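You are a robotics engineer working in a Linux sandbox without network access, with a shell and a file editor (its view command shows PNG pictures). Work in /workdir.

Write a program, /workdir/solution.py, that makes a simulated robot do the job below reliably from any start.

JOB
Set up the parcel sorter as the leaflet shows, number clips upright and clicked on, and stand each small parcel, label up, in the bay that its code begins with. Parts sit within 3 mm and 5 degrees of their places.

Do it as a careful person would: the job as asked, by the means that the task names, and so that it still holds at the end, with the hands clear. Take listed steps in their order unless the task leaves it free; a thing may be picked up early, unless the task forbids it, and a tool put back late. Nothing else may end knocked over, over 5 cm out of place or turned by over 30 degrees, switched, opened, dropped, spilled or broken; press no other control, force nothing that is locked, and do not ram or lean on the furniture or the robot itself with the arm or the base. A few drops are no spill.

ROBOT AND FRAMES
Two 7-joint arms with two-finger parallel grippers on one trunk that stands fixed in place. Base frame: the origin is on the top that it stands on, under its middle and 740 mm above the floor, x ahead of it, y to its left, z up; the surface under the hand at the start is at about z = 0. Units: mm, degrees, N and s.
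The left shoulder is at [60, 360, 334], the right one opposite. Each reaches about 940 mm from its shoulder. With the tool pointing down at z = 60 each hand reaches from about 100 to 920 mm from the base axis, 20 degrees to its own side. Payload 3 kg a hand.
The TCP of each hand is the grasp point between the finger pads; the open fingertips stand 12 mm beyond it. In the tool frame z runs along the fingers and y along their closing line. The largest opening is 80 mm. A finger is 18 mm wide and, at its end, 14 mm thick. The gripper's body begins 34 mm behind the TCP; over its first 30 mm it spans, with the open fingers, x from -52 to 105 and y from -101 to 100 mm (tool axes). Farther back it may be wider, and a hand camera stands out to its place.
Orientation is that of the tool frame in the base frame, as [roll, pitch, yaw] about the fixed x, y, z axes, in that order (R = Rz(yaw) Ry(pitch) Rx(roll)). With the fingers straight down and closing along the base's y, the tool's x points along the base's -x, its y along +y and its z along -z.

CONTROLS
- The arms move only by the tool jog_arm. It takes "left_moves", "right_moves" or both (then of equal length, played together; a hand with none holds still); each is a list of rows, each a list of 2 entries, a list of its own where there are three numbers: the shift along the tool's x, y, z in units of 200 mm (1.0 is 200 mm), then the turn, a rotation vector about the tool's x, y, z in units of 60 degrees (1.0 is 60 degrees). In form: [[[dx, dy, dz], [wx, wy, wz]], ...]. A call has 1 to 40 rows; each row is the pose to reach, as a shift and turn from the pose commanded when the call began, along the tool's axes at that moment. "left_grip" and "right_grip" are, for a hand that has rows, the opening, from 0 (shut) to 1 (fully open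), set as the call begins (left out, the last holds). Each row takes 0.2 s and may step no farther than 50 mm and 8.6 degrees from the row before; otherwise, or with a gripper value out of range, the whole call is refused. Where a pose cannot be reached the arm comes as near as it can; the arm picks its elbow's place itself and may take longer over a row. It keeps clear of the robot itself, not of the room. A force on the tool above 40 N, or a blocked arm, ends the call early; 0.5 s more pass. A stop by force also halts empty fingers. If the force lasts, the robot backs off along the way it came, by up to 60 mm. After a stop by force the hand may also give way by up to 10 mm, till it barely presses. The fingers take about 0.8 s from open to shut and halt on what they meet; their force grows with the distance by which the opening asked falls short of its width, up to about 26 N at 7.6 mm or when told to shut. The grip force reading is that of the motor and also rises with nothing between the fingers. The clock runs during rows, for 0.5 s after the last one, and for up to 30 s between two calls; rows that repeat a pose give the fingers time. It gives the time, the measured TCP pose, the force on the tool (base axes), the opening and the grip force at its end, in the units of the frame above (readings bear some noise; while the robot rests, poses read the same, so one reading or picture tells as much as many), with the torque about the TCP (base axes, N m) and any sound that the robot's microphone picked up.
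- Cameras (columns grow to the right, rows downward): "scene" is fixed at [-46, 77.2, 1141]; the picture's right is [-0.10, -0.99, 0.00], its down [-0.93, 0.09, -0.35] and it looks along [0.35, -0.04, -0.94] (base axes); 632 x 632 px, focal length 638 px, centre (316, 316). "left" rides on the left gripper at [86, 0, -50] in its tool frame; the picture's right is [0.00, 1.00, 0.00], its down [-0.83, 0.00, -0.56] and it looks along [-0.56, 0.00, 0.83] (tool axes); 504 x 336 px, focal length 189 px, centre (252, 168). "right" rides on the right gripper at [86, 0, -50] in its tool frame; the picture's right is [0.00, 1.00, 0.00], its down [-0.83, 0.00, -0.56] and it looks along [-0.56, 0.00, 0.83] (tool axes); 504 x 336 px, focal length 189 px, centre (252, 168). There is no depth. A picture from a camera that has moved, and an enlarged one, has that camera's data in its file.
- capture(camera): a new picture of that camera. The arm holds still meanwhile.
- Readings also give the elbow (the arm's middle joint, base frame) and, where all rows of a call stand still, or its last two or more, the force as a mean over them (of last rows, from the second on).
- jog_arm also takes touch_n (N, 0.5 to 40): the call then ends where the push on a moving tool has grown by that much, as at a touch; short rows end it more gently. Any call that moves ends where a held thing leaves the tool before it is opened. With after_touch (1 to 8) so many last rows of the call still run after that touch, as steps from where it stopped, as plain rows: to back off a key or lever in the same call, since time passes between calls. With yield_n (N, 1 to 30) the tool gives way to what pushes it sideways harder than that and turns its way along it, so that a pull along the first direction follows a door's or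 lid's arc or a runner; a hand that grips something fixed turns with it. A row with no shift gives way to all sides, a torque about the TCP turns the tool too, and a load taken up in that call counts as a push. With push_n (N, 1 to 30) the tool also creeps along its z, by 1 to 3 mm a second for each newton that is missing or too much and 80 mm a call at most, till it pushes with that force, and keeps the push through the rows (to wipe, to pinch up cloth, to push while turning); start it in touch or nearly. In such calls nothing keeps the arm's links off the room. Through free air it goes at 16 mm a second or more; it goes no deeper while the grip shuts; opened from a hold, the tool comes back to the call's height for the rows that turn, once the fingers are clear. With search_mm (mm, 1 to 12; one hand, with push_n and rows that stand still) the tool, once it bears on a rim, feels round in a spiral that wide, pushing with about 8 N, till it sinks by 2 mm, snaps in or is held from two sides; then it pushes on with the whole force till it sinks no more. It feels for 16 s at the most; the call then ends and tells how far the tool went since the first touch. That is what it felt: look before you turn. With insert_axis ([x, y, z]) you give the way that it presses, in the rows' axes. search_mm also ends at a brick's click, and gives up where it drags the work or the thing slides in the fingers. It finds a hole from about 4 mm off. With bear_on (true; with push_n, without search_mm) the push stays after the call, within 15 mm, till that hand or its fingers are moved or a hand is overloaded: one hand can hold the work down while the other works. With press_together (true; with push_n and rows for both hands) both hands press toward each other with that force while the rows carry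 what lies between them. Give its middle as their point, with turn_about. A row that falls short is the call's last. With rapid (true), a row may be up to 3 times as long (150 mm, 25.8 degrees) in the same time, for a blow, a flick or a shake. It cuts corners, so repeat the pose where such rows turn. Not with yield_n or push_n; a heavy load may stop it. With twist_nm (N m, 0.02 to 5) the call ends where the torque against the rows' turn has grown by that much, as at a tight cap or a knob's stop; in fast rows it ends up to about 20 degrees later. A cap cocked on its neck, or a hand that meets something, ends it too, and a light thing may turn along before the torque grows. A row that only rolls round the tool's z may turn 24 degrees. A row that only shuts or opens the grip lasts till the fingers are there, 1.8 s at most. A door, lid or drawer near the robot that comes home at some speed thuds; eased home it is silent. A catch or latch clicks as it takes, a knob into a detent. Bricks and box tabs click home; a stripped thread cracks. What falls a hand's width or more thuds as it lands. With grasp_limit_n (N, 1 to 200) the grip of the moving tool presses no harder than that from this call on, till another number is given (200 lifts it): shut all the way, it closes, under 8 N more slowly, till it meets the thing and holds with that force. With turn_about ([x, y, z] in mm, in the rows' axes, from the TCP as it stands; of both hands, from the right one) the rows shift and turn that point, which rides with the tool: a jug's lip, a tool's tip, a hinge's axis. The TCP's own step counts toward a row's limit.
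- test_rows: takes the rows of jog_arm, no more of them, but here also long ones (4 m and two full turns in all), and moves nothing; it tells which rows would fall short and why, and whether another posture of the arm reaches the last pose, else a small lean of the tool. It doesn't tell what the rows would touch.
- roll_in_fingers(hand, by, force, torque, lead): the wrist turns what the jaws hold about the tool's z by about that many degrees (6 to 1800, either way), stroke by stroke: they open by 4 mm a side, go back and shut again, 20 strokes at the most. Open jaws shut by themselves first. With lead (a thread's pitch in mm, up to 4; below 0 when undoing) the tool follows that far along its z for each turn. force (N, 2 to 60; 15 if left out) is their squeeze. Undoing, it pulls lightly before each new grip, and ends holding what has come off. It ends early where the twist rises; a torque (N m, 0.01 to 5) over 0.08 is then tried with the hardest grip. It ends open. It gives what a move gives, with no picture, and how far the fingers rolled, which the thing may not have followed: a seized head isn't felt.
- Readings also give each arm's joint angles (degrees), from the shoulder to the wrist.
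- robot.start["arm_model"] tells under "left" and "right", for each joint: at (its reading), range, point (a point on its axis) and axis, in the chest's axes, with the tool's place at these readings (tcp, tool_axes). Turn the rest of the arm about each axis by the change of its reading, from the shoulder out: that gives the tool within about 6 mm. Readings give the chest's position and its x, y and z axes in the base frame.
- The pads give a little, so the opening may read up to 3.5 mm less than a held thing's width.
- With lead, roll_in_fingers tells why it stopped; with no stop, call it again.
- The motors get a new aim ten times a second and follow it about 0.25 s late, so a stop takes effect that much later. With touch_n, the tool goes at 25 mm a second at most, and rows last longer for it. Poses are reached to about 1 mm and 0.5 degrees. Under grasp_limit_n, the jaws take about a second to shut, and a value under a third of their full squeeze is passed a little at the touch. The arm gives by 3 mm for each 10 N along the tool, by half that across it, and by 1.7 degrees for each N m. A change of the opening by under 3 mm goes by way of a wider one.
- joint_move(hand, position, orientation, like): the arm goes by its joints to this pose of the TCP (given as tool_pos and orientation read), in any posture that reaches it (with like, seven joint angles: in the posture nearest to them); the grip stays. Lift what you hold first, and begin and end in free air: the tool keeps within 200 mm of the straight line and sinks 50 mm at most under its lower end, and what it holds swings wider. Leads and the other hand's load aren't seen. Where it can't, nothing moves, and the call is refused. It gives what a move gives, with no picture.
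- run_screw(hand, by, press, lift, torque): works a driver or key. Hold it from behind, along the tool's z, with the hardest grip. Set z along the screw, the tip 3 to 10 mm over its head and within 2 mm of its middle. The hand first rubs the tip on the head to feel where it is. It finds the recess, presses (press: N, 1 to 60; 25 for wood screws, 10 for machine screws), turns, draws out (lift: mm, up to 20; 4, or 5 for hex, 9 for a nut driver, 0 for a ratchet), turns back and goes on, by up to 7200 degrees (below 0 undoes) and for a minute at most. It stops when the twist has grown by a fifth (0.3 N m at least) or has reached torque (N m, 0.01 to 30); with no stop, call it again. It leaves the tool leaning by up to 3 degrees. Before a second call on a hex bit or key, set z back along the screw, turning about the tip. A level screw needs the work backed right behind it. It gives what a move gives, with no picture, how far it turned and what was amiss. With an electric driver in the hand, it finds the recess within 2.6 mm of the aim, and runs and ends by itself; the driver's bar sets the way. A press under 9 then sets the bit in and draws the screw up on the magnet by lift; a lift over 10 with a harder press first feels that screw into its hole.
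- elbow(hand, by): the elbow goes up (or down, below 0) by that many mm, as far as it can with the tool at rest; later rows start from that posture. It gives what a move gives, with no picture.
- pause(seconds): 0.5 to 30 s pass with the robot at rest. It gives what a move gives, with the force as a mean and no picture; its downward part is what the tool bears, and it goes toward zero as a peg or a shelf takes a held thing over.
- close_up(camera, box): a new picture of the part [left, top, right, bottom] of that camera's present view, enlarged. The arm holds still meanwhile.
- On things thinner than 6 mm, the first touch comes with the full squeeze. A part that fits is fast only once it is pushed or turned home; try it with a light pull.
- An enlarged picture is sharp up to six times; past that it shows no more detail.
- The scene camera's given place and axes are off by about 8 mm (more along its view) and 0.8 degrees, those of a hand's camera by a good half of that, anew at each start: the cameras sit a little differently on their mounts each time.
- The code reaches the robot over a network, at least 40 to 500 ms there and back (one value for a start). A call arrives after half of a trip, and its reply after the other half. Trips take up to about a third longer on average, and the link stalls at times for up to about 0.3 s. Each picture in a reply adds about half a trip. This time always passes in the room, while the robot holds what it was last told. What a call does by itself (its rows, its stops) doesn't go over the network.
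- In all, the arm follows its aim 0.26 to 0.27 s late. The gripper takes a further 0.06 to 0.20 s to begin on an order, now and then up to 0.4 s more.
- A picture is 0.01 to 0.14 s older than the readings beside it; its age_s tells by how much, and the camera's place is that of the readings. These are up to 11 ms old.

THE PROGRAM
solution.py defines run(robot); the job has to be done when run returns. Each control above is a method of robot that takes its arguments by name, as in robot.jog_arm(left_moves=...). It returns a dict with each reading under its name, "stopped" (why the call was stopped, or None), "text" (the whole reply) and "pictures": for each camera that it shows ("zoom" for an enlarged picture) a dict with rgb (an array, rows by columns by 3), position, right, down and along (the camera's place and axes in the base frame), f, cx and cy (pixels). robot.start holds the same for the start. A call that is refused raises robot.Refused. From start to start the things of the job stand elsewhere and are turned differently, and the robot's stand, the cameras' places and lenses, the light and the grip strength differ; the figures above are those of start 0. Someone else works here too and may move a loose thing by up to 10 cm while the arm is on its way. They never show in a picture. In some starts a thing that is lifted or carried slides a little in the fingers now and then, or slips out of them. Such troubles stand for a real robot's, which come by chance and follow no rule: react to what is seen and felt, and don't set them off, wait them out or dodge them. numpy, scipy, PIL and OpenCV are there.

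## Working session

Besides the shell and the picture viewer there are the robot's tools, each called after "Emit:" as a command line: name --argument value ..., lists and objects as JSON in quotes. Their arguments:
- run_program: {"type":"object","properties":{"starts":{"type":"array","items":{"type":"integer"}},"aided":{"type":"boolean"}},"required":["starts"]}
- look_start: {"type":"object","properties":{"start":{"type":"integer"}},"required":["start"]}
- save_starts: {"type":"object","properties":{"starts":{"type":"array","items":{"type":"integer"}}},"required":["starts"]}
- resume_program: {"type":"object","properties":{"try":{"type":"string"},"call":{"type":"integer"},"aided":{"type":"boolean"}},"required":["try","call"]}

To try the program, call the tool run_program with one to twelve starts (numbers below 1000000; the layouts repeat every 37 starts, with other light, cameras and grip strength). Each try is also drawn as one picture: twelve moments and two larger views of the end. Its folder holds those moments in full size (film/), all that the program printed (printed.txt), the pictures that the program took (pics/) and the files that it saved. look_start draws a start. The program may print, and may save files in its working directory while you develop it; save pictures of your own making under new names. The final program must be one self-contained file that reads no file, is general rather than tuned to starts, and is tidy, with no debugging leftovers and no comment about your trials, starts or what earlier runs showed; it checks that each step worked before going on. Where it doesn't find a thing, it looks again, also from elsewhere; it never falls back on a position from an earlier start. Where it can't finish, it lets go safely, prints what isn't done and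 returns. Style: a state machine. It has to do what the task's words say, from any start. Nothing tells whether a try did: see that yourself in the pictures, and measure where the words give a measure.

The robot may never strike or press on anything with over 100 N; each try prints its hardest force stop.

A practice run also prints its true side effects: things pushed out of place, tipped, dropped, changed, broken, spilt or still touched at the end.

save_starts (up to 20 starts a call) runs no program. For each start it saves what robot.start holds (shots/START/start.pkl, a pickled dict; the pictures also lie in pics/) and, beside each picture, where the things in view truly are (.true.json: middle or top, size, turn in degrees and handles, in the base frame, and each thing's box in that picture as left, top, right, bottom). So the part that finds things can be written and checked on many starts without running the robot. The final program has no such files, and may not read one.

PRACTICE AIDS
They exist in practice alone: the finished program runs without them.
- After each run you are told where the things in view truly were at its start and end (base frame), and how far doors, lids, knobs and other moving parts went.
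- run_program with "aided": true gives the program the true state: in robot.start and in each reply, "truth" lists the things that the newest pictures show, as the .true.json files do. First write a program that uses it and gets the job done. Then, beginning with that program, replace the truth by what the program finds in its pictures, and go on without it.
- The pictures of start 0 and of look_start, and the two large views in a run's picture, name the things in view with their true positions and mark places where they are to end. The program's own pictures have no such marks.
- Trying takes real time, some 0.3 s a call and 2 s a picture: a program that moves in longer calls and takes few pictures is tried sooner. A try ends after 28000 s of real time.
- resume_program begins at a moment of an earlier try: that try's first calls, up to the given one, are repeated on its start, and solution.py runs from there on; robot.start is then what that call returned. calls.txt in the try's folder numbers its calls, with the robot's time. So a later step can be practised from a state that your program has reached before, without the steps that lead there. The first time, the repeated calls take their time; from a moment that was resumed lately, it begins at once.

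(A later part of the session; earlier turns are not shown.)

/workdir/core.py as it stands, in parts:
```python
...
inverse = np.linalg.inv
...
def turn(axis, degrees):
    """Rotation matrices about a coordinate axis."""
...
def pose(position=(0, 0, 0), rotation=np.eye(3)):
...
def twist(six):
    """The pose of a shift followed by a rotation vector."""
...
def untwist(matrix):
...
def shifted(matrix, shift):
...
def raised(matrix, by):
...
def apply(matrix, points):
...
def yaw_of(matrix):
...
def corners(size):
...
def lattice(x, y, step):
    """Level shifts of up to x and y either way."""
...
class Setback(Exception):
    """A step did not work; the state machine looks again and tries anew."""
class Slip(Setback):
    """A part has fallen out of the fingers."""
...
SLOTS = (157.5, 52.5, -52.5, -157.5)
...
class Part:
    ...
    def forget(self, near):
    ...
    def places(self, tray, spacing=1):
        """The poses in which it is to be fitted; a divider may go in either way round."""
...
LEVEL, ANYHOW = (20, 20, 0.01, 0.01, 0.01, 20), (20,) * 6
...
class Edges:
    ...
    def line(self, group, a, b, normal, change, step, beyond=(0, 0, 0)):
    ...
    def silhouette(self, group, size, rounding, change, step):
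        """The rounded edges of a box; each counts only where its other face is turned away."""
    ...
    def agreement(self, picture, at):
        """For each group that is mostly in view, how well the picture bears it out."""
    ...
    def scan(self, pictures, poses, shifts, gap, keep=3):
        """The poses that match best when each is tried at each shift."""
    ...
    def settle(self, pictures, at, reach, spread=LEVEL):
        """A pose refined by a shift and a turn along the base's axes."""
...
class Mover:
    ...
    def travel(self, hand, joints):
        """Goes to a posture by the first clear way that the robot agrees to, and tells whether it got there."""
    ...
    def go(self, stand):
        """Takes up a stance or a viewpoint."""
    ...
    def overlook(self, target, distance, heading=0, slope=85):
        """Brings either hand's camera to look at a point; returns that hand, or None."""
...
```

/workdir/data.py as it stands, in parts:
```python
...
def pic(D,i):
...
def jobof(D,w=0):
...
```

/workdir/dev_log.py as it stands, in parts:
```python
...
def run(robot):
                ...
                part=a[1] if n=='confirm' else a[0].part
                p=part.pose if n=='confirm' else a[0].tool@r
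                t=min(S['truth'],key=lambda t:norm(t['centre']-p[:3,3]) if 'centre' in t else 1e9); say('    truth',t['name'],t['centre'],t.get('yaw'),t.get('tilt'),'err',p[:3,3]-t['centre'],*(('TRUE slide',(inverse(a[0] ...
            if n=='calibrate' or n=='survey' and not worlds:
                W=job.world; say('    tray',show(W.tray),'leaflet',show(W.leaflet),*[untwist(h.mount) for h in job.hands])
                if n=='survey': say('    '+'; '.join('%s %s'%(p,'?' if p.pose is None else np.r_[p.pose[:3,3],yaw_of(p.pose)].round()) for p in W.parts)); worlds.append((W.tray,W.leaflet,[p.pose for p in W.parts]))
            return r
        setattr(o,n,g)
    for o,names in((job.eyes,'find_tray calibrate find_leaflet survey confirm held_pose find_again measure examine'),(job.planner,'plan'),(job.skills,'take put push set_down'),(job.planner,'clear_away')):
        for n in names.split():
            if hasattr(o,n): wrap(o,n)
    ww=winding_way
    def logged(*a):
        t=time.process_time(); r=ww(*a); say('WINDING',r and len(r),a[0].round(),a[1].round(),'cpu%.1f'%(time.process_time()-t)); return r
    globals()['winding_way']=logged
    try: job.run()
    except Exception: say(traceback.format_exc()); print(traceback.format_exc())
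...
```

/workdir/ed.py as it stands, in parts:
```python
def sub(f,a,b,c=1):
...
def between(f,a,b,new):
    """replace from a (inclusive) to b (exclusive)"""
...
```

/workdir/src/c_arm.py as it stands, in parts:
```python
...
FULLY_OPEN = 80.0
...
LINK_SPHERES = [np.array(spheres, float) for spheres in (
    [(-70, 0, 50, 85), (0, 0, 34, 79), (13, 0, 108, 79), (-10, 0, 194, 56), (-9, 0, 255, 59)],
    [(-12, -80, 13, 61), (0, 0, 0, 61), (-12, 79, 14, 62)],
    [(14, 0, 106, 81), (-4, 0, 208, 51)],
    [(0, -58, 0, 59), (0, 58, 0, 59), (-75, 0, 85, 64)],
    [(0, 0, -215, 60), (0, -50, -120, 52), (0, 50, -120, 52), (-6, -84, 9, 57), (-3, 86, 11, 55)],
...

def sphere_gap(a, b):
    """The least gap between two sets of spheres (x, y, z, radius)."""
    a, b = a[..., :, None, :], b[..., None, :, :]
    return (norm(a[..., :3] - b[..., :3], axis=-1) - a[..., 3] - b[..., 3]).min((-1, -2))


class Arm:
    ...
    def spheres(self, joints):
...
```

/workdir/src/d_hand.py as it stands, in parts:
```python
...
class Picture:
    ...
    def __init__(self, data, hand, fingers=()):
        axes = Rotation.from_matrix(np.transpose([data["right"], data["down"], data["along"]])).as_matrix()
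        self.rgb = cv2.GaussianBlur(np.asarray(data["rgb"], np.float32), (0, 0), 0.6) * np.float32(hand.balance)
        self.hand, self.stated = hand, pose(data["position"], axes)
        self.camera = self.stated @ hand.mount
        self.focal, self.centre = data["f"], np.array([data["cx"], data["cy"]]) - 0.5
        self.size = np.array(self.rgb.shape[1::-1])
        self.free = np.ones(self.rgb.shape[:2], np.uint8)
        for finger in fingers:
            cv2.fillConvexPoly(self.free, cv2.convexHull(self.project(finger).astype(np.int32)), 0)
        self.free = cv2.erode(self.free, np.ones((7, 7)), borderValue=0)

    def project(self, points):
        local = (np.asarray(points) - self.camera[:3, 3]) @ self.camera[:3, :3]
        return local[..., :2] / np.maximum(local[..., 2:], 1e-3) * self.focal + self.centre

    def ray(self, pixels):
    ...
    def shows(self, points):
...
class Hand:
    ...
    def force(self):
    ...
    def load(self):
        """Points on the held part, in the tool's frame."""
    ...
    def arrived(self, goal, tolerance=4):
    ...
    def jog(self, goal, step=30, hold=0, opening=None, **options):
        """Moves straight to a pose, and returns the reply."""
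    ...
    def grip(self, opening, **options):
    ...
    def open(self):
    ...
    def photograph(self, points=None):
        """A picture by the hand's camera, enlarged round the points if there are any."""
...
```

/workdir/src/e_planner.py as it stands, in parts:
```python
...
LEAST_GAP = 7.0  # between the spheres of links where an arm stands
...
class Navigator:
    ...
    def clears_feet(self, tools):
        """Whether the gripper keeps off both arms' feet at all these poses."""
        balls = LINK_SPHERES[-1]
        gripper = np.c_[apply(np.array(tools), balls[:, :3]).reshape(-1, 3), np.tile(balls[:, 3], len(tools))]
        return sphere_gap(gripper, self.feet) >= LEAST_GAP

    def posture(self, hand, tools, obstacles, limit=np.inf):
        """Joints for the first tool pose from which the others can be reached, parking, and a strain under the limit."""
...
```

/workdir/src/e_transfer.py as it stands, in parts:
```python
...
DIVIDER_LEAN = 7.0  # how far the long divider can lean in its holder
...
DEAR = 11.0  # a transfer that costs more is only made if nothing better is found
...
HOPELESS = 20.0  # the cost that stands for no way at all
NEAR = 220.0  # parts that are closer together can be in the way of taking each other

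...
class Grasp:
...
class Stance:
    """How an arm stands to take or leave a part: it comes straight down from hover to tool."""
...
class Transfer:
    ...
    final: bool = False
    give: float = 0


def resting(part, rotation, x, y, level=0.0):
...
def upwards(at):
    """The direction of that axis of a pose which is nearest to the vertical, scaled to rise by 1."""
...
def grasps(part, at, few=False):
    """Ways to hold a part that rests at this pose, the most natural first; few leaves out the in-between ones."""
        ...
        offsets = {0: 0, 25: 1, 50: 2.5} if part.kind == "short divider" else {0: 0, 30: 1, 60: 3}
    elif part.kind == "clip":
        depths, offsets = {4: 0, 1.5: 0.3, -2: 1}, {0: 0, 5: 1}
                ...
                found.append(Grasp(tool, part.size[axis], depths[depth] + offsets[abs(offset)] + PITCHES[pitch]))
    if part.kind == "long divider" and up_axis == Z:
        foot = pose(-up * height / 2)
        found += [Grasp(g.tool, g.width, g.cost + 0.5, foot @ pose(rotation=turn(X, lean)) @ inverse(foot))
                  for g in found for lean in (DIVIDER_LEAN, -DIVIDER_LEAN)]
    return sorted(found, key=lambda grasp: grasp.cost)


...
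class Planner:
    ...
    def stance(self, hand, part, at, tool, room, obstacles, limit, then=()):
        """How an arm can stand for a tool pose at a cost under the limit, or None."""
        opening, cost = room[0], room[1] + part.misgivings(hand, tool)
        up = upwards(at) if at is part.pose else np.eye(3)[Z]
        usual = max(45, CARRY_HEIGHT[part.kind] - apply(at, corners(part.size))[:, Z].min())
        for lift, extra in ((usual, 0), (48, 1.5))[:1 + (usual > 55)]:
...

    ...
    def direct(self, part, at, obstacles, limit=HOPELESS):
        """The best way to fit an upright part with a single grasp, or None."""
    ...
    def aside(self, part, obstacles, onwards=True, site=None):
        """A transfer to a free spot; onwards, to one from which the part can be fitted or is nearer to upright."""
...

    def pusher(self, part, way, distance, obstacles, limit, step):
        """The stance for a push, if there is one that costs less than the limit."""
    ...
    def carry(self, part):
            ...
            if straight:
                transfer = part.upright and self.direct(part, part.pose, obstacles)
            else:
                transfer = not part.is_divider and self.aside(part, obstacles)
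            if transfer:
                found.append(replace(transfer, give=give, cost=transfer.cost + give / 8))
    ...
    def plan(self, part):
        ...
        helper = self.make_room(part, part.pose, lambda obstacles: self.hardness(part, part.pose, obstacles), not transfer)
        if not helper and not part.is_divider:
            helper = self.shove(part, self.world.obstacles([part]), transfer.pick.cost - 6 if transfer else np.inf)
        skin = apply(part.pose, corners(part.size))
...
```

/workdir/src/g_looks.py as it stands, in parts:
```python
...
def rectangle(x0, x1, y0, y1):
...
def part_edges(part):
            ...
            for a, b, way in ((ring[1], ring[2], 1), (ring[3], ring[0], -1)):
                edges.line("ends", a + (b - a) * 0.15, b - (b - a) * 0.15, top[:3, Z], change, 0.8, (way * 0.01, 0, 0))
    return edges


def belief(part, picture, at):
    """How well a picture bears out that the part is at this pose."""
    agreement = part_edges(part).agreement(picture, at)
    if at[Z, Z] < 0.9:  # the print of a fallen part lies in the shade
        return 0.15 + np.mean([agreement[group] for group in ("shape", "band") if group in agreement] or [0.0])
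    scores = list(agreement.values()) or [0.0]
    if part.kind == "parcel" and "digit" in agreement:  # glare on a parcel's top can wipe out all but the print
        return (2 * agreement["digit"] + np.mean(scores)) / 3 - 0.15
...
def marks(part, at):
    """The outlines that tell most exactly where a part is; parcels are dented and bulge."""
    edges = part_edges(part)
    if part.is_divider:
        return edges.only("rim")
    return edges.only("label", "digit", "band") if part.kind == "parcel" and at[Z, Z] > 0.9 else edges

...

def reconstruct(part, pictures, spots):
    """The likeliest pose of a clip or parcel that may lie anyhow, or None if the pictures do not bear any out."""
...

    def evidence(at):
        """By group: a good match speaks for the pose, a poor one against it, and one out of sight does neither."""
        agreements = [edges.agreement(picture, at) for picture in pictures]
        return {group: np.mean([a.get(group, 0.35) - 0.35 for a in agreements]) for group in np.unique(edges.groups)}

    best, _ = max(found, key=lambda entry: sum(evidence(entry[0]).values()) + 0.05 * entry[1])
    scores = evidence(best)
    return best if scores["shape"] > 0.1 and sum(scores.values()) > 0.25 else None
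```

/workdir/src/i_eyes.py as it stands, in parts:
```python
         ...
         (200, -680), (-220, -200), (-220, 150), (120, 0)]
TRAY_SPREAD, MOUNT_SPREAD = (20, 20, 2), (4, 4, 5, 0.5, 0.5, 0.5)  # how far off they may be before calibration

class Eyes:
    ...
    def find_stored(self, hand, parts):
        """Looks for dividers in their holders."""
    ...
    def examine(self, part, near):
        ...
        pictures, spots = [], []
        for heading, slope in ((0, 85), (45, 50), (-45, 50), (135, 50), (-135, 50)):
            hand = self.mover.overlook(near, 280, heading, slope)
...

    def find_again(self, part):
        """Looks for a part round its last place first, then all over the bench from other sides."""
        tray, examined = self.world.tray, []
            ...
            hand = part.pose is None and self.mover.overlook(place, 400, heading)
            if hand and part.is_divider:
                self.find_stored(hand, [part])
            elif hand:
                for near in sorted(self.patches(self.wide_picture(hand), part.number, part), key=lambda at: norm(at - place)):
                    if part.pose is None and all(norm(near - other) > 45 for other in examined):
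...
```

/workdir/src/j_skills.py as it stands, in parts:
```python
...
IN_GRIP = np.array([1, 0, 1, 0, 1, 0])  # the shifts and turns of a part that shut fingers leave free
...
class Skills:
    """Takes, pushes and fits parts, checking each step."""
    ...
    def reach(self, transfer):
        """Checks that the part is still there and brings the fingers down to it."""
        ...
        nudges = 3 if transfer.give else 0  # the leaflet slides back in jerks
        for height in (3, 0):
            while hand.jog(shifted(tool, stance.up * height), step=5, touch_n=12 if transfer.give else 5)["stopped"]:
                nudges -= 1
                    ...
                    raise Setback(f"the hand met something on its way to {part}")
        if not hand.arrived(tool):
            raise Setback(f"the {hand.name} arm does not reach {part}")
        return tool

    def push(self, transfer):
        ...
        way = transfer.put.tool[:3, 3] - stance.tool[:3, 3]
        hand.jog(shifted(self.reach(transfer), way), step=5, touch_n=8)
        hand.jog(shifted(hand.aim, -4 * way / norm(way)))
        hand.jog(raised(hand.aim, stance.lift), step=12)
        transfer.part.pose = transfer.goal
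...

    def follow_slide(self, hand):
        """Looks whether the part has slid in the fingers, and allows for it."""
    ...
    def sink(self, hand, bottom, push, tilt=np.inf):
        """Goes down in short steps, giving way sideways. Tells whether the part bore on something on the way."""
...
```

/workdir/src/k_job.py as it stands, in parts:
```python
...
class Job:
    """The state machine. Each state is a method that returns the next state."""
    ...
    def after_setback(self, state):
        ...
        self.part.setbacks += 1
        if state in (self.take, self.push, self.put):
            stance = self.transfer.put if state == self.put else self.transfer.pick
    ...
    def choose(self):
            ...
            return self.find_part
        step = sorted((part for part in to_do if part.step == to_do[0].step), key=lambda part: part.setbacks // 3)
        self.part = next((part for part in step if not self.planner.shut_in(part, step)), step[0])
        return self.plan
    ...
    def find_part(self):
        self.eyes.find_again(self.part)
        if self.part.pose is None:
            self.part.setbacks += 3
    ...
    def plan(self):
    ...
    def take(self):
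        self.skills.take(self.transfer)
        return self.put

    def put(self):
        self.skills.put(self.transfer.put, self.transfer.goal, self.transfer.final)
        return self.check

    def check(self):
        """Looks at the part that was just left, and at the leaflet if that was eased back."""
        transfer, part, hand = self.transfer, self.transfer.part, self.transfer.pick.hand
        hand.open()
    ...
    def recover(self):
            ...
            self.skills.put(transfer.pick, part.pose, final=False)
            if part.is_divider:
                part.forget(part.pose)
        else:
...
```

```bash
cd /workdir && cp -r src src_bak1 && cat > e.py <<'EOF'
from ed import *
sub('g_looks.py','''(way * 0.01, 0, 0))
    return edges
''','''(way * 0.01, 0, 0))
        edges.silhouette("shape", part.size, 0.4, change, length / 24)
        notches = [(0, 0)] if part.kind == "short divider" else [(x, -height / 2) for x in SLOTS]
        for (x, z), face in itertools.product(notches, turn(Z, (0, 180)) @ turn(X, 90)):
            ring = np.c_[rectangle(x - 3.1, x + 3.1, z, z + height / 2), np.full(4, width / 2)] @ face.T
            for a, b in (ring[1:3], ring[::-3]):
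                edges.line("notch", a, b, face[:, Z], -change, 3)
    return edges
''')
sub('g_looks.py','''    scores = list(agreement.values()) or [0.0]
''','''    scores = [score for group, score in agreement.items() if not part.is_divider or group in ("rim", "ends")] or [0.0]
''')
sub('g_looks.py','''        return edges.only("rim")
''','''        return edges.only("rim") if at[Z, Z] > 0.9 else edges.only("shape", "notch")
''')
open('src/g_looks.py','a').write('''
def fallen_divider(part, pictures, near):
    """The pose of a divider that lies anyhow round a place, or None. The first picture is from above."""
    edges, eye, found = part_edges(part).only("shape", "notch"), pictures[0].camera[:3, 3], []
    coarse, step = edges.only("shape", every=2), 600 / part.size[X]
    poses = [pose((*near[:2], 15), turn(Z, yaw) @ turn(X, roll)) for yaw in np.arange(0, 180, step) for roll in (90, 45, 15)]
    for seen in coarse.scan(pictures[:1], poses, lattice(100, 100, 4), 3, keep=4):
        sight = (eye - seen[:3, 3]) / (eye[Z] - seen[Z, 3])
        shifts = np.array([sight * up + seen[:3, X] * along for up in range(-12, 48, 4) for along in (-5, 0, 5)])
        poses = [pose(seen[:3, 3], turn(Z, yaw_of(seen)) @ turn(Y, k * step) @ turn(X, roll))
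                 for k in range(-5, 6) for roll in range(0, 180, 15)]
        for at in coarse.scan(pictures, poses, shifts, 2.5, keep=2):
            at = edges.only("shape").settle(pictures, at, 6, ANYHOW)
            found += [edges.settle(pictures, at @ pose(rotation=turn(X, roll)), 2, ANYHOW) for roll in (0, 180)]
    best = max(found, key=lambda at: sum(evidence(edges, pictures, at).values()))
    print('FD',untwist(best),evidence(edges, pictures, best),evidence(edges, pictures, best@pose(rotation=turn(X,180))))
    return best if min(evidence(edges, pictures, best).values()) > 0.1 else None

''')
sub('g_looks.py','''
    def evidence(at):
        """By group: a good match speaks for the pose, a poor one against it, and one out of sight does neither."""
        agreements = [edges.agreement(picture, at) for picture in pictures]
        return {group: np.mean([a.get(group, 0.35) - 0.35 for a in agreements]) for group in np.unique(edges.groups)}

    best, _ = max(found, key=lambda entry: sum(evidence(entry[0]).values()) + 0.05 * entry[1])
    scores = evidence(best)
''','''    best, _ = max(found, key=lambda entry: sum(evidence(edges, pictures, entry[0]).values()) + 0.05 * entry[1])
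    scores = evidence(edges, pictures, best)
''')
sub('g_looks.py','''def reconstruct(''','''def evidence(edges, pictures, at):
    """By group: a good match speaks for the pose, a poor one against it, and one out of sight does neither."""
    agreements = [edges.agreement(picture, at) for picture in pictures]
    return {group: np.mean([a.get(group, 0.35) - 0.35 for a in agreements]) for group in np.unique(edges.groups)}


def reconstruct(''')
sub('i_eyes.py','''            edges = part_edges(part)
            poses = [near''','''            edges = part_edges(part).only("rim", "ends")
            poses = [near''')
sub('d_hand.py','''        for finger in fingers:
            cv2.fillConvexPoly(self.free, cv2.convexHull(self.project(finger).astype(np.int32)), 0)
        self.free = cv2.erode(self.free, np.ones((7, 7)), borderValue=0)
''','''        for finger in fingers:
            self.blank(finger)
        self.free = cv2.erode(self.free, np.ones((7, 7)), borderValue=0)

    def blank(self, points):
        """Leaves out the part of the picture that a body with these corners covers."""
        cv2.fillConvexPoly(self.free, cv2.convexHull(self.project(points).astype(np.int32)), 0)
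''')
sub('i_eyes.py','''            if hand and part.is_divider:
                self.find_stored(hand, [part])
            elif hand:
''','''            if hand:
''')
sub('i_eyes.py','''    def find_again(self, part):
        """Looks for a part round''','''    def find_divider(self, part):
        """Looks for a divider in its holder, then from several sides round its last place, the holder and the tray."""
        tray, home = self.world.tray, self.world.tray @ part.stored
        hand = self.mover.overlook(home[:3, 3], 400, (0, 70, -70)[part.setbacks % 3])
        if hand:
            self.find_stored(hand, [part])
        around = [apply(home, shift) for shift in sorted(lattice(170, 170, 170), key=norm)]
        for near in [part.last_place] * (part.last_place is not None) + [tray[:3, 3], *around]:
            if part.pose is not None:
                return
            hands = (self.mover.overlook(near, 330 + part.size[X] / 4, heading, slope) for heading, slope in SIDES)
            pictures = [hand.photograph(near + corners((*[part.size[X] + 100] * 2, 0))) for hand in hands if hand]
            for picture, other in itertools.product(pictures, self.world.parts):
                if other.pose is not None and picture.shows(other.pose[:3, 3]):
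                    picture.blank(apply(other.pose, corners(other.size + 1)))
            part.pose = fallen_divider(part, pictures, near) if len(pictures) > 2 else None

    def find_again(self, part):
        """Looks for a clip or parcel round''')
sub('i_eyes.py','''in ((0, 85), (45, 50), (-45, 50), (135, 50), (-135, 50)):''','in SIDES:')
sub('i_eyes.py','''TRAY_SPREAD, MOUNT''','''SIDES = ((0, 85), (45, 50), (-45, 50), (135, 50), (-135, 50))  # headings and slopes of the looks at a fallen part
TRAY_SPREAD, MOUNT''')
sub('k_job.py','''        self.eyes.find_again(self.part)
''','''        (self.eyes.find_divider if self.part.is_divider else self.eyes.find_again)(self.part)
''')

# planning
between('e_transfer.py','''    if part.is_divider:
        depths = {6''','''    elif part.kind == "clip":''','''    if part.is_divider and up_axis == Z:
        depths = {6: 0, 0: 0.5, -3: 1}
        offsets = {0: 0, 25: 1, 50: 2.5} if part.kind == "short divider" else {0: 0, 30: 1, 60: 3}
    elif part.is_divider:  # near an end, so that the other hand can take it over
        depths, offsets = {-8.5: 0, -10.5: 1.5}, {offset: abs(offset - 80) / 20 for offset in range(36, 165, 6)}
''')
sub('e_transfer.py','''    if part.kind == "long divider" and up_axis == Z:
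        foot = pose(-up * height / 2)
        found += [Grasp(g.tool, g.width, g.cost + 0.5, foot @ pose(rotation=turn(X, lean)) @ inverse(foot))
                  for g in found for lean in (DIVIDER_LEAN, -DIVIDER_LEAN)]
''','''    if part.is_divider and up_axis == Z:
        foot, lean = pose(-up * height / 2), np.degrees(np.arctan(at[Z, Y] / at[Z, Z]))
        leans = [-lean] if abs(lean) > 10 else [DIVIDER_LEAN, -DIVIDER_LEAN] * (part.kind == "long divider")
        found += [Grasp(g.tool, g.width, g.cost + 0.5, foot @ pose(rotation=turn(X, lean)) @ inverse(foot))
                  for g in found for lean in leans]
''')
sub('e_transfer.py','''        up = upwards(at) if at is part.pose else np.eye(3)[Z]
''','''        up = upwards(at) if at is part.pose and abs(upwards(at) @ tool[:3, Y]) < 0.1 else np.eye(3)[Z]
''')
sub('e_transfer.py','''    give: float = 0
''','''    give: float = 0
    onward: object = None  # the transfer of the other hand, where that takes the part over at the goal
''')
sub('e_transfer.py','''                transfer = part.upright and self.direct(part, part.pose, obstacles)
            else:
                transfer = not part.is_divider and self.aside(part, obstacles)
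''','''                transfer = part.pose[Z, Z] > (0.7 if part.is_divider else 0.9) and self.direct(part, part.pose, obstacles)
            else:
                transfer = self.relay(part, obstacles) if part.is_divider else self.aside(part, obstacles)
''')
sub('e_transfer.py','''    def pusher(self''','''    def meeting(self, hands, pair, obstacles):
        """The pose of a divider in the air and the stances of two hands that hold it there with these grasps, or None."""
        mean = sum(grasp.tool[:3, Z] for grasp in pair) + (1e-3, 0, 0)
        level, best, least = Rotation.align_vectors([(0, 0, -1)], [mean])[0].as_matrix(), None, HOPELESS
        for place, rotation in itertools.product(MEETING_PLACES, turn(Z, range(0, 360, 30)) @ level):
            at, stances = pose(place, rotation), []
            for hand, grasp in zip(hands, pair):
                tool = at @ grasp.tool
                found = self.navigator.posture(hand, [tool @ pose((0, 0, -45)), tool], obstacles, least)
                stances += [Stance(hand, tool, -tool[:3, Z], 45, *found[:2], FULLY_OPEN, found[2])] if found else []
            if len(stances) == 2:
                arms = [stance.hand.arm.spheres(stance.joints) - np.r_[stance.up * stance.lift, 0] for stance in stances]
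                cost = sum(stance.cost for stance in stances) + max(0, 30 - sphere_gap(*arms)) / 8
                if sphere_gap(*arms) > 1.5 * LEAST_GAP and cost < least:
                    best, least = (at, *stances), cost
        return best

    def relay(self, part, obstacles):
        """A transfer in which one hand picks up a fallen divider, and the other takes it over and fits it."""
        place, best, least = part.places(self.world.tray)[0], None, 2 * HOPELESS
        if part.upright:
            return None
        picks = [(grasp, pick) for grasp in grasps(part, part.pose) for pick in self.picks(part, part.pose, grasp, obstacles, HOPELESS)]
        fits = [(grasp, goal, self.put(hand, part, goal, grasp, obstacles, DEAR))
                for grasp in grasps(part, place) * bool(picks) if grasp.tool[Z, 3] < 15 and grasp.tip[Z, Z] == 1
                for goal in part.places(self.world.tray) for hand in self.hands]
        options = [(pick.cost + second.cost + put.cost, first, pick, second, goal, put)
                   for (first, pick), (second, goal, put) in itertools.product(picks, fits) if put and put.hand is not pick.hand]
        for cost, first, pick, second, goal, put in sorted(options, key=lambda option: option[0]):
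            if cost + 3 > least:
                break
            roomy = sphere_gap(gripper_spheres([first.tool]), gripper_spheres([second.tool])) > 2 * LEAST_GAP
            found = roomy and self.meeting((pick.hand, put.hand), (first, second), obstacles)
            if found:
                at, giving, taking = found
                cost += (giving.cost + taking.cost) / 2
                if cost < least:
                    onward = Transfer(part, second, taking, goal, put, cost, final=True)
                    best, least = Transfer(part, first, pick, at, giving, cost, onward=onward), cost
        return best

    def pusher(self''')
sub('e_transfer.py','''NEAR = 220''','''MEETING_PLACES = ((330, 0, 250), (400, 0, 380))  # where one hand can pass a divider to the other
NEAR = 220''')
sub('e_transfer.py','''        if not helper and not part.is_divider:
''','''        if not helper and not (part.is_divider and part.upright):
''')
sub('c_arm.py','''def sphere_gap''','''def gripper_spheres(tools):
    """The spheres round the gripper at all these poses."""
    balls = LINK_SPHERES[-1]
    return np.c_[apply(np.array(tools), balls[:, :3]).reshape(-1, 3), np.tile(balls[:, 3], len(tools))]


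def sphere_gap''')
sub('e_planner.py','''        balls = LINK_SPHERES[-1]
        gripper = np.c_[apply(np.array(tools), balls[:, :3]).reshape(-1, 3), np.tile(balls[:, 3], len(tools))]
        return sphere_gap(gripper, self.feet)''','''        return sphere_gap(gripper_spheres(tools), self.feet)''')

# skills
sub('j_skills.py','''        for height in (3, 0):
''','''        for height in (3, 0)[:2 - (part.is_divider and not part.upright)]:
''')
sub('j_skills.py','''        if not hand.arrived(tool):
            raise Setback(f"the {hand.name} arm does not reach {part}")
''','''        if not hand.arrived(hand.aim):
            raise Setback(f"the {hand.name} arm does not reach {part}")
        if part.is_divider and not part.upright and self.sink(hand, tool[Z, 3] - 3, 2.5):  # so flat that the tips must touch down
            hand.jog(raised(hand.aim, min(hand.force[Z], 15) * 0.3))
''')
sub('j_skills.py','''        hand.jog(shifted(self.reach(transfer), way), step=5, touch_n=8)
''','''        self.reach(transfer)
        hand.jog(shifted(hand.aim, way), step=5, touch_n=8)
''')
sub('j_skills.py','''    def follow_slide(''','''    def hand_over(self, transfer):
        """Holds a divider out to the other hand, which takes it by its top edge."""
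        part, giving, taking = transfer.part, transfer.put, transfer.onward.pick
        giver, taker, origin = giving.hand, taking.hand, transfer.part.pose
        self.mover.go(giving)
        giver.jog(giving.tool, step=12)
        taker.open()
        part.pose = giver.tool @ giver.held
        tool = part.pose @ transfer.onward.grasp.tool
        there = self.mover.travel(taker, taking.joints)
        if there and not taker.jog(tool, step=5, touch_n=5)["stopped"] and taker.arrived(tool):
            taker.grip(0)
        if abs(taker.width + 1 - part.size[Y]) > 3:
            part.pose = origin
            taker.open()
            if there:
                taker.jog(taking.hover, step=12)
            raise Setback(f"the {taker.name} hand did not get hold of {part}")
        taker.held = twist(untwist(inverse(taker.tool) @ tool) * IN_GRIP) @ inverse(transfer.onward.grasp.tool)
        taker.part, taker.held_width, giver.part, self.first_sight = part, taker.width, None, taker.held
        giver.open()
        giver.jog(giving.hover, step=12)

    def follow_slide(''')
sub('k_job.py','''        self.skills.take(self.transfer)
        return self.put
''','''        self.skills.take(self.transfer)
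        return self.hand_over if self.transfer.onward else self.put

    def hand_over(self):
        self.skills.hand_over(self.transfer)
        self.transfer = replace(self.transfer.onward, pick=self.transfer.onward.put)  # there is no way back
        self.mover.go(self.transfer.put)
        self.transfer.part.pose = self.transfer.goal
        return self.put
''')
sub('k_job.py','''        if state in (self.take, self.push, self.put):''','''        if state in (self.take, self.push, self.hand_over, self.put):''')
sub('k_job.py','''key=lambda part: part.setbacks // 3)''','''
                      key=lambda part: (part.is_divider and not part.upright, part.setbacks // 3))''')
sub('k_job.py','''to_do[0].step), 
''','''to_do[0].step),
''')
EOF
python e.py; cat > dev_e.py <<'EOF'


def _plate_drops(P,stop=True):
    put=Skills.put; R=[]
    def dropping(self,stance,goal,final):
        hand=stance.hand; part=hand.part
        if not R: R.append(np.random.default_rng(int(abs(hand.tool[:3,3].sum())*100)))
        r=R[0]
        if final and part.is_divider and not getattr(part,'dropped',0):
            part.dropped=1
            if r.random()<P:
                if r.random()<0.25: self.mover.go(stance)
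                else: hand.jog(raised(hand.aim,-r.uniform(0,35)))
                hand.jog(hand.aim@pose((r.uniform(-5,5),r.choice((-1,1))*r.uniform(3,12),0),turn(Z,r.normal(0,3))@turn(Y,r.normal(0,4))@turn(X,r.normal(0,6))))
                hand.part=None; hand.grip(80,hold=8); part.forget(hand.tool)
                raise Slip(f'{part} DROPPED')
        return put(self,stance,goal,final)
    Skills.put=dropping
    if stop:
        survey=Job.survey
        def only(self):
            s=survey(self)
            for p in self.world.parts[5:]: p.setbacks=99
            return s
        Job.survey=only
_plate_drops(1)
EOF
sed -i "s/find_again measure examine/find_again find_divider measure examine/; s/take put push set_down/take put push set_down hand_over/" dev_log.py
python build.py dev_e.py dev_log.py
cat > t.py <<'EOF'
from data import *
import time
D=load('045_start203'); job=jobof(D); W=job.world; part=W.parts[0]; P=job.planner
pics=[pic(D,i) for i in (42,43,44,46)]
for p in pics:
    for o in W.parts[1:]:
        if p.shows(o.pose[:3,3]): p.blank(apply(o.pose,corners(o.size+1)))
t=time.time(); at=fallen_divider(part,pics,part.pose[:3,3]); print(time.time()-t); print(inverse(W.tray)@at)
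part.pose=at
for done in (0,1):
    for p in W.parts[1:4]*done: p.pose=p.places(W.tray)[0]; p.done=True
    t=time.time(); T=P.plan(part); print(time.time()-t)
    print(T.cost,T.grasp and untwist(T.grasp.tool),T.pick.cost,T.pick.hand.name,T.pick.opening,T.goal[:3,3],T.put.cost,T.put.joints)
    if T.onward: O=T.onward; print(untwist(O.grasp.tool),O.grasp.cost,O.pick.cost,O.pick.joints,O.put.cost)
EOF
python t.py
```

```text
FD [298.53 -50.96  10.61  -0.16 132.   113.98] {np.str_('notch'): np.float64(0.6409987940873374), np.str_('shape'): np.float64(0.6102167583193302)} {np.str_('notch'): np.float64(-0.27508540345752713), np.str_('shape'): np.float64(0.6102167583193302)}
4.541725397109985
[[ -1.    -0.07   0.07 -12.99]
 [  0.06   0.15   0.99 193.94]
 [ -0.08   0.99  -0.14  10.61]
 [  0.     0.     0.     1.  ]]
1.1457865238189697
5.632228670889793 [ -66.     11.      0.      0.    127.28 -127.28] 2.597922573911953 left 54.0 [400.   0. 380.] 0.13524712487730883 [ 38.37  25.92  -3.14  69.58   6.31 129.31 -83.  ]
[ 50.   0.  12. 180.   0.   0.] 2.5 0.848843886135879 [ 65.54 -20.55   2.15 132.92 -44.76  79.2   21.  ] 0.0422605914712457
0.976891040802002
3.8898305319530198 [ -66.     11.      0.      0.    127.28 -127.28] 0.8555244349751802 left 54.0 [400.   0. 380.] 0.13524712487730883 [ 38.37  25.92  -3.14  69.58   6.31 129.31 -83.  ]
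[ 50.   0.  12. 180.   0.   0.] 2.5 0.848843886135879 [ 65.54 -20.55   2.15 132.92 -44.76  79.2   21.  ] 0.0422605914712457
```

Emit:
run_program --starts '[222,223]' --aided true

```text
start 222: the program ran to its end; ended at 3445 s after 2105 calls; force stops 0; side effects: none; picture: runs/048_start222/film.png
truly, at the start (base frame, mm): short divider middle [296.0, 402.0, 22.0], turned 0.0 degrees; short divider middle [296.0, 364.0, 22.0], turned 0.0 degrees; short divider middle [296.0, 326.0, 22.0], turned 0.0 degrees; short divider middle [296.0, 288.0, 22.0], turned 0.0 degrees; long divider middle [466.0, 55.0, 22.0], turned -90.0 degrees; small parcel middle [451.0, -278.0, 31.0], turned -73.0 degrees; small parcel middle [568.0, -369.0, 36.0], turned 31.0 degrees; small parcel middle [278.0, -234.0, 28.0], turned 27.0 degrees; small parcel middle [314.0, -402.0, 34.0], turned 133.0 degrees; small parcel middle [145.0, -34.0, 29.0], turned -136.0 degrees; small parcel middle [192.0, -350.0, 38.0], turned 88.0 degrees; number clip middle [411.0, 386.0, 10.0], turned -155.0 degrees; number clip middle [427.0, 192.0, 10.0], turned 115.0 degrees; number clip middle [420.0, 269.0, 10.0], turned 99.0 degrees; number clip middle [538.0, 347.0, 10.0], turned 138.0 degrees; number clip middle [179.0, 218.0, 10.0], turned 99.0 degrees
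truly, at the end (base frame, mm): short divider middle [297.0, 394.0, 34.0], turned 0.0 degrees; short divider middle [298.0, 364.0, 22.0], turned 1.0 degrees; short divider middle [313.0, 336.0, 19.0], turned 7.0 degrees; short divider middle [297.0, 289.0, 19.0], turned 7.0 degrees; long divider middle [460.0, 53.0, 19.0], turned -103.0 degrees; small parcel middle [451.0, -278.0, 31.0], turned -73.0 degrees; small parcel middle [568.0, -369.0, 36.0], turned 31.0 degrees; small parcel middle [278.0, -234.0, 28.0], turned 27.0 degrees; small parcel middle [314.0, -402.0, 34.0], turned 133.0 degrees; small parcel middle [145.0, -34.0, 29.0], turned -136.0 degrees; small parcel middle [192.0, -350.0, 38.0], turned 88.0 degrees; number clip middle [411.0, 386.0, 10.0], turned -155.0 degrees; number clip middle [427.0, 192.0, 10.0], turned 115.0 degrees; number clip middle [420.0, 269.0, 10.0], turned 99.0 degrees; number clip middle [538.0, 347.0, 10.0], turned 138.0 degrees; number clip middle [179.0, 218.0, 10.0], turned 99.0 degrees
 53.4  19.2 -72.4 -57.7  61. ] {np.str_('notch'): np.float64(0.6455871098290501), np.str_('shape'): np.float64(0.6222323729192158)} {np.str_('notch'): np.float64(-0.2002911125555193), np.str_('shape'): np.float64(0.6222323729192156)}
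Setback: long divider is not where it was.
FD [459.4  53.4  19.2 -72.7 -57.9  60.8] {np.str_('notch'): np.float64(0.6456600916092305), np.str_('shape'): np.float64(0.620050477885556)} {np.str_('notch'): np.float64(-0.1959078519121035), np.str_('shape'): np.float64(0.6200504778855559)}
Setback: long divider is not where it was.
FD [459.4  53.5  19.1 -72.7 -57.9  60.8] {np.str_('notch'): np.float64(0.6458436611780531), np.str_('shape'): np.float64(0.6242466890144974)} {np.str_('notch'): np.float64(-0.20181423671813067), np.str_('shape'): np.float64(0.6242466890144975)}
Setback: long divider is not where it was.
FD [459.4  53.5  19.  -72.6 -57.9  60.8] {np.str_('notch'): np.float64(0.6457227313148399), np.str_('shape'): np.float64(0.617253803516824)} {np.str_('notch'): np.float64(-0.1972362083921217), np.str_('shape'): np.float64(0.6172538035168241)}
Setback: long divider is not where it was.
FD [459.3  53.4  19.3 -73.1 -58.2  60.6] {np.str_('notch'): np.float64(0.645772049552964), np.str_('shape'): np.float64(0.622863545046533)} {np.str_('notch'): np.float64(-0.19600319136240016), np.str_('shape'): np.float64(0.6228635450465331)}
Setback: long divider is not where it was.
FD [459.4  53.4  19.3 -72.2 -57.5  61.1] {np.str_('notch'): np.float64(0.6456810995119432), np.str_('shape'): np.float64(0.6180574799994135)} {np.str_('notch'): np.float64(-0.19277069723759288), np.str_('shape'): np.float64(0.6180574799994135)}
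Setback: long divider is not where it was.
FD [459.5  53.5  19.2 -72.8 -58.   60.8] {np.str_('notch'): np.float64(0.6456927201344278), np.str_('shape'): np.float64(0.6223572488865601)} {np.str_('notch'): np.float64(-0.19679672904082007), np.str_('shape'): np.float64(0.6223572488865601)}
Setback: long divider is not where it was.
Not done: short divider 1.
Not done: short divider 2.
Not done: short divider 3.
Not done: short divider 4.
Not done: long divider.
Not done: clip 1.
Not done: clip 2.
Not done: clip 3.
Not done: clip 4.
Not done: clip 5.
Not done: clip 6.
Not done: parcel 1.
Not done: parcel 2.
Not done: parcel 3.
Not done: parcel 4.
Not done: parcel 5.
Not done: parcel 6.
off c1:203.7 c2:122.8 c3:296.3 c4:346.0 c5:151.5 c6:319.4 p1:450.1 p2:479.0 p3:196.5 p4:564.5 p5:157.2 p6:312.0
calls 2105 pics 955 t 3445.4

start 223: the program ran to its end; ended at 4210 s after 2160 calls; force stops 0; side effects: none; picture: runs/048_start223/film.png
truly, at the start (base frame, mm): short divider middle [296.0, 452.0, 22.0], turned 0.0 degrees; short divider middle [296.0, 414.0, 22.0], turned 0.0 degrees; short divider middle [296.0, 376.0, 22.0], turned 0.0 degrees; short divider middle [296.0, 338.0, 22.0], turned 0.0 degrees; long divider middle [466.0, 105.0, 22.0], turned -90.0 degrees; small parcel middle [315.0, -340.0, 31.0], turned 101.0 degrees; small parcel middle [457.0, -316.0, 36.0], turned 5.0 degrees; small parcel middle [350.0, -194.0, 28.0], turned 42.0 degrees; small parcel middle [523.0, -223.0, 34.0], turned 105.0 degrees; small parcel middle [127.0, 39.0, 29.0], turned -167.0 degrees; small parcel middle [246.0, -187.0, 38.0], turned 70.0 degrees; number clip middle [468.0, 551.0, 10.0], turned -64.0 degrees; number clip middle [403.0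, 341.0, 10.0], turned -17.0 degrees; number clip middle [523.0, 391.0, 10.0], turned 175.0 degrees; number clip middle [463.0, 330.0, 10.0], turned -153.0 degrees; number clip middle [425.0, 196.0, 10.0], turned 107.0 degrees
truly, at the end (base frame, mm): short divider middle [324.0, 485.0, 11.0], turned 0.0 degrees; short divider middle [302.0, 412.0, 23.0], turned 3.0 degrees; short divider middle [314.0, 390.0, 19.0], turned 0.0 degrees; short divider middle [311.0, 52.0, 24.0], turned 0.0 degrees; long divider middle [319.0, 113.0, 51.0], turned -86.0 degrees; small parcel middle [315.0, -340.0, 31.0], turned 101.0 degrees; small parcel middle [457.0, -316.0, 36.0], turned 5.0 degrees; small parcel middle [350.0, -194.0, 28.0], turned 42.0 degrees; small parcel middle [523.0, -223.0, 34.0], turned 105.0 degrees; small parcel middle [127.0, 39.0, 29.0], turned -167.0 degrees; small parcel middle [246.0, -187.0, 38.0], turned 70.0 degrees; number clip middle [468.0, 551.0, 10.0], turned -64.0 degrees; number clip middle [403.0, 341.0, 10.0], turned -17.0 degrees; number clip middle [523.0, 391.0, 10.0], turned 175.0 degrees; number clip middle [463.0, 330.0, 10.0], turned -153.0 degrees; number clip middle [425.0, 196.0, 10.0], turned 107.0 degrees
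np.float64(0.6477436101216207), np.str_('shape'): np.float64(0.5247064844226743)} {np.str_('notch'): np.float64(-0.29673504057502786), np.str_('shape'): np.float64(0.5247064844226743)}
FD [ 324.   487.2   11.8 -124.5   -0.1   -0.1] {np.str_('notch'): np.float64(0.37776709373173917), np.str_('shape'): np.float64(0.5732603761343881)} {np.str_('notch'): np.float64(-0.018077084998815624), np.str_('shape'): np.float64(0.5732603761343882)}
Setback: short divider 1 is not where it was.
FD [301.9 412.3  22.3  77.4   2.3   2. ] {np.str_('notch'): np.float64(0.6483842910281293), np.str_('shape'): np.float64(0.5397525085310587)} {np.str_('notch'): np.float64(-0.30354669041341353), np.str_('shape'): np.float64(0.5397525085310587)}
FD [ 324.1  487.2   11.9 -124.5   -0.1   -0.1] {np.str_('notch'): np.float64(0.37664249832146945), np.str_('shape'): np.float64(0.5747430186436112)} {np.str_('notch'): np.float64(-0.03664653251159206), np.str_('shape'): np.float64(0.5747430186436112)}
Setback: short divider 1 is not where it was.
FD [302.  412.5  23.9  70.9   2.    1.9] {np.str_('notch'): np.float64(0.5919021321408107), np.str_('shape'): np.float64(0.48079021938357336)} {np.str_('notch'): np.float64(-0.2667501262895037), np.str_('shape'): np.float64(0.48079021938357336)}
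Setback: short divider 2 is not where it was.
FD [302.  412.8  23.5  71.5   2.2   1.9] {np.str_('notch'): np.float64(0.6272135241516219), np.str_('shape'): np.float64(0.5499808890522146)} {np.str_('notch'): np.float64(-0.31608438826893626), np.str_('shape'): np.float64(0.5499808890522146)}
Setback: short divider 2 is not where it was.
Setback: long divider DROPPED.
FD [260.8  53.8   3.6 -67.3 -67.   70.5] {np.str_('notch'): np.float64(0.2342986057099603), np.str_('shape'): np.float64(0.1744075305519972)} {np.str_('notch'): np.float64(-0.279114636374567), np.str_('shape'): np.float64(0.17440753055199718)}
Setback: there is no way to move long divider.
Setback: there is no way to move long divider.
Setback: there is no way to move long divider.
Not done: short divider 1.
Not done: short divider 2.
Not done: short divider 4.
Not done: long divider.
Not done: clip 1.
Not done: clip 2.
Not done: clip 3.
Not done: clip 4.
Not done: clip 5.
Not done: clip 6.
Not done: parcel 1.
Not done: parcel 2.
Not done: parcel 3.
Not done: parcel 4.
Not done: parcel 5.
Not done: parcel 6.
off c1:326.3 c2:212.4 c3:389.3 c4:250.6 c5:205.5 c6:591.1 p1:551.6 p2:436.1 p3:195.1 p4:500.3 p5:162.3 p6:190.5
calls 2160 pics 655 t 4209.8
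```

```bash
cd /workdir; for r in 222 223; do grep -E "^(plan|PRINT|confirm|    truth|hand_over|take|put|find_div)|pic[0-9]" runs/048_start$r/trace.txt | sed -E "s/np\.(str_|float64)//g; s/([0-9]\.[0-9][0-9])[0-9]+/\1/g" | grep -B1 -v "pic[0-9]" | grep -v "^--" | head -32 | cut -c1-170; echo; done
```

```text
  #48 pic27 close_up
plan short divider 1 -> T(short divider 1 right grasp P[ 0.  0. 12.][180.   0. 180.] cost 0.7 pick 0.5 open 17 put 0.0 open 13 goal P[311.  212.6  23.8][ 0. -0. -0.]) cpu
  #53 pic28 close_up
confirm right short divider 1 -> True cpu0.0
    truth short divider [296.0, 288.0, 22.0] 0.0 0 err [0.1 0.1 0. ] off place [-15.1  75.4  -1.8]
take T(short divider 1 right grasp P[ 0.  0. 12.][180.   0. 180.] cost 0.7 pick 0.5 open 17 put 0.0 open 13 goal P[311.  212.6  23.8][ 0. -0. -0.]) -> None cpu0.1
put SETBACK short divider 1 DROPPED
PRINT Setback: short divider 1 DROPPED.
  #69 pic29 close_up
confirm right short divider 2 -> True cpu0.0
    truth short divider [296.0, 326.0, 22.0] 0.0 0 err [0.1 0.1 0. ] off place [-15.1 218.4  -1.8]
  #70 pic30 close_up
confirm right short divider 3 -> True cpu0.0
    truth short divider [296.0, 364.0, 22.0] 0.0 0 err [0.1 0.1 0. ] off place [-15.1 361.4  -1.8]
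  #71 pic31 close_up
confirm right short divider 4 -> True cpu0.0
    truth short divider [296.0, 402.0, 22.0] 0.0 0 err [0.1 0.1 0. ] off place [-15.1 504.4  -1.8]
  #72 pic32 close_up
confirm right clip 1 -> True cpu0.0
    truth number clip [411.0, 386.0, 10.0] -155.0 0 err [ 0.4 -0.1 -0. ] off place [-198.    22.7  -42. ]
  #73 pic33 close_up
confirm right clip 2 -> True cpu0.0
    truth number clip [427.0, 192.0, 10.0] 115.0 0 err [ 0.2 -0.1 -0. ] off place [-109.    38.8  -42. ]
  #74 pic34 close_up
confirm right clip 3 -> True cpu0.0
    truth number clip [420.0, 269.0, 10.0] 99.0 0 err [ 0.7  0.6 -0. ] off place [-291.    31.8  -42. ]
  #75 pic35 close_up
confirm right clip 5 -> True cpu0.0
    truth number clip [179.0, 218.0, 10.0] 99.0 0 err [ 0.1 -0.1 -0. ] off place [-134.8  -54.8  -42. ]
  #76 pic36 close_up
confirm right clip 6 -> True cpu0.0
    truth number clip [420.0, 269.0, 10.0] 99.0 0 err [-41.8  -8.8  -0. ] off place [-291.   186.2  -42. ]

  #48 pic28 close_up
plan short divider 1 -> T(short divider 1 right grasp P[ 0.  0. 12.][180.   0. 180.] cost 1.4 pick 1.2 open 17 put 0.1 open 13 goal P[311.4 263.   23.8][-0.   0.  -0.1]) 
  #53 pic29 close_up
confirm right short divider 1 -> True cpu0.0
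    truth short divider [296.0, 338.0, 22.0] 0.0 0 err [ 0.5  0.6 -0. ] off place [-15.5  74.9  -1.8]
take T(short divider 1 right grasp P[ 0.  0. 12.][180.   0. 180.] cost 1.4 pick 1.2 open 17 put 0.1 open 13 goal P[311.4 263.   23.8][-0.   0.  -0.1]) -> None cpu0.1
put SETBACK short divider 1 DROPPED
PRINT Setback: short divider 1 DROPPED.
  #67 pic30 close_up
confirm left short divider 2 -> True cpu0.0
    truth short divider [296.0, 376.0, 22.0] 0.0 0 err [ 0.6  0.6 -0. ] off place [-15.6 217.9  -1.8]
  #68 pic31 close_up
confirm left short divider 3 -> True cpu0.0
    truth short divider [296.0, 414.0, 22.0] 0.0 0 err [ 0.6  0.6 -0. ] off place [-15.6 360.9  -1.8]
  #69 pic32 close_up
confirm left short divider 4 -> True cpu0.0
    truth short divider [296.0, 452.0, 22.0] 0.0 0 err [ 0.7  0.6 -0. ] off place [-15.7 503.9  -1.8]
  #70 pic33 close_up
confirm left clip 2 -> True cpu0.0
    truth number clip [403.0, 341.0, 10.0] -17.0 0 err [ 0.7  0.2 -0. ] off place [-207.6   14.3  -42. ]
  #71 pic34 close_up
confirm left clip 4 -> True cpu0.0
    truth number clip [463.0, 330.0, 10.0] -153.0 0 err [ 1.1  0.1 -0. ] off place [-91.7 228.7 -42. ]
  #72 pic35 close_up
confirm left clip 5 -> True cpu0.0
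    truth number clip [425.0, 196.0, 10.0] 107.0 0 err [ 0.7  0.2 -0. ] off place [-62.6 190.9 -42. ]
  #88 pic41 close_up
PRINT FD [319.3 301.4   1.4  84.   -0.3  -0.1] {('notch'): (0.11), ('shape'): (0.26)} {('notch'): (-0.19), ('shape'): (0.26)}
find_divider short divider 1 -> None cpu3.3
plan short divider 2 -> T(short divider 2 right grasp P[ 0.  0. 21.][180.   0. 180.] cost 2.5 pick 2.1 open 23 put 0.1 open 13 goal P[311.3 158.   23.8][-0.   0.  -0.1]) 
  #94 pic42 close_up
confirm right short divider 2 -> True cpu0.0
```

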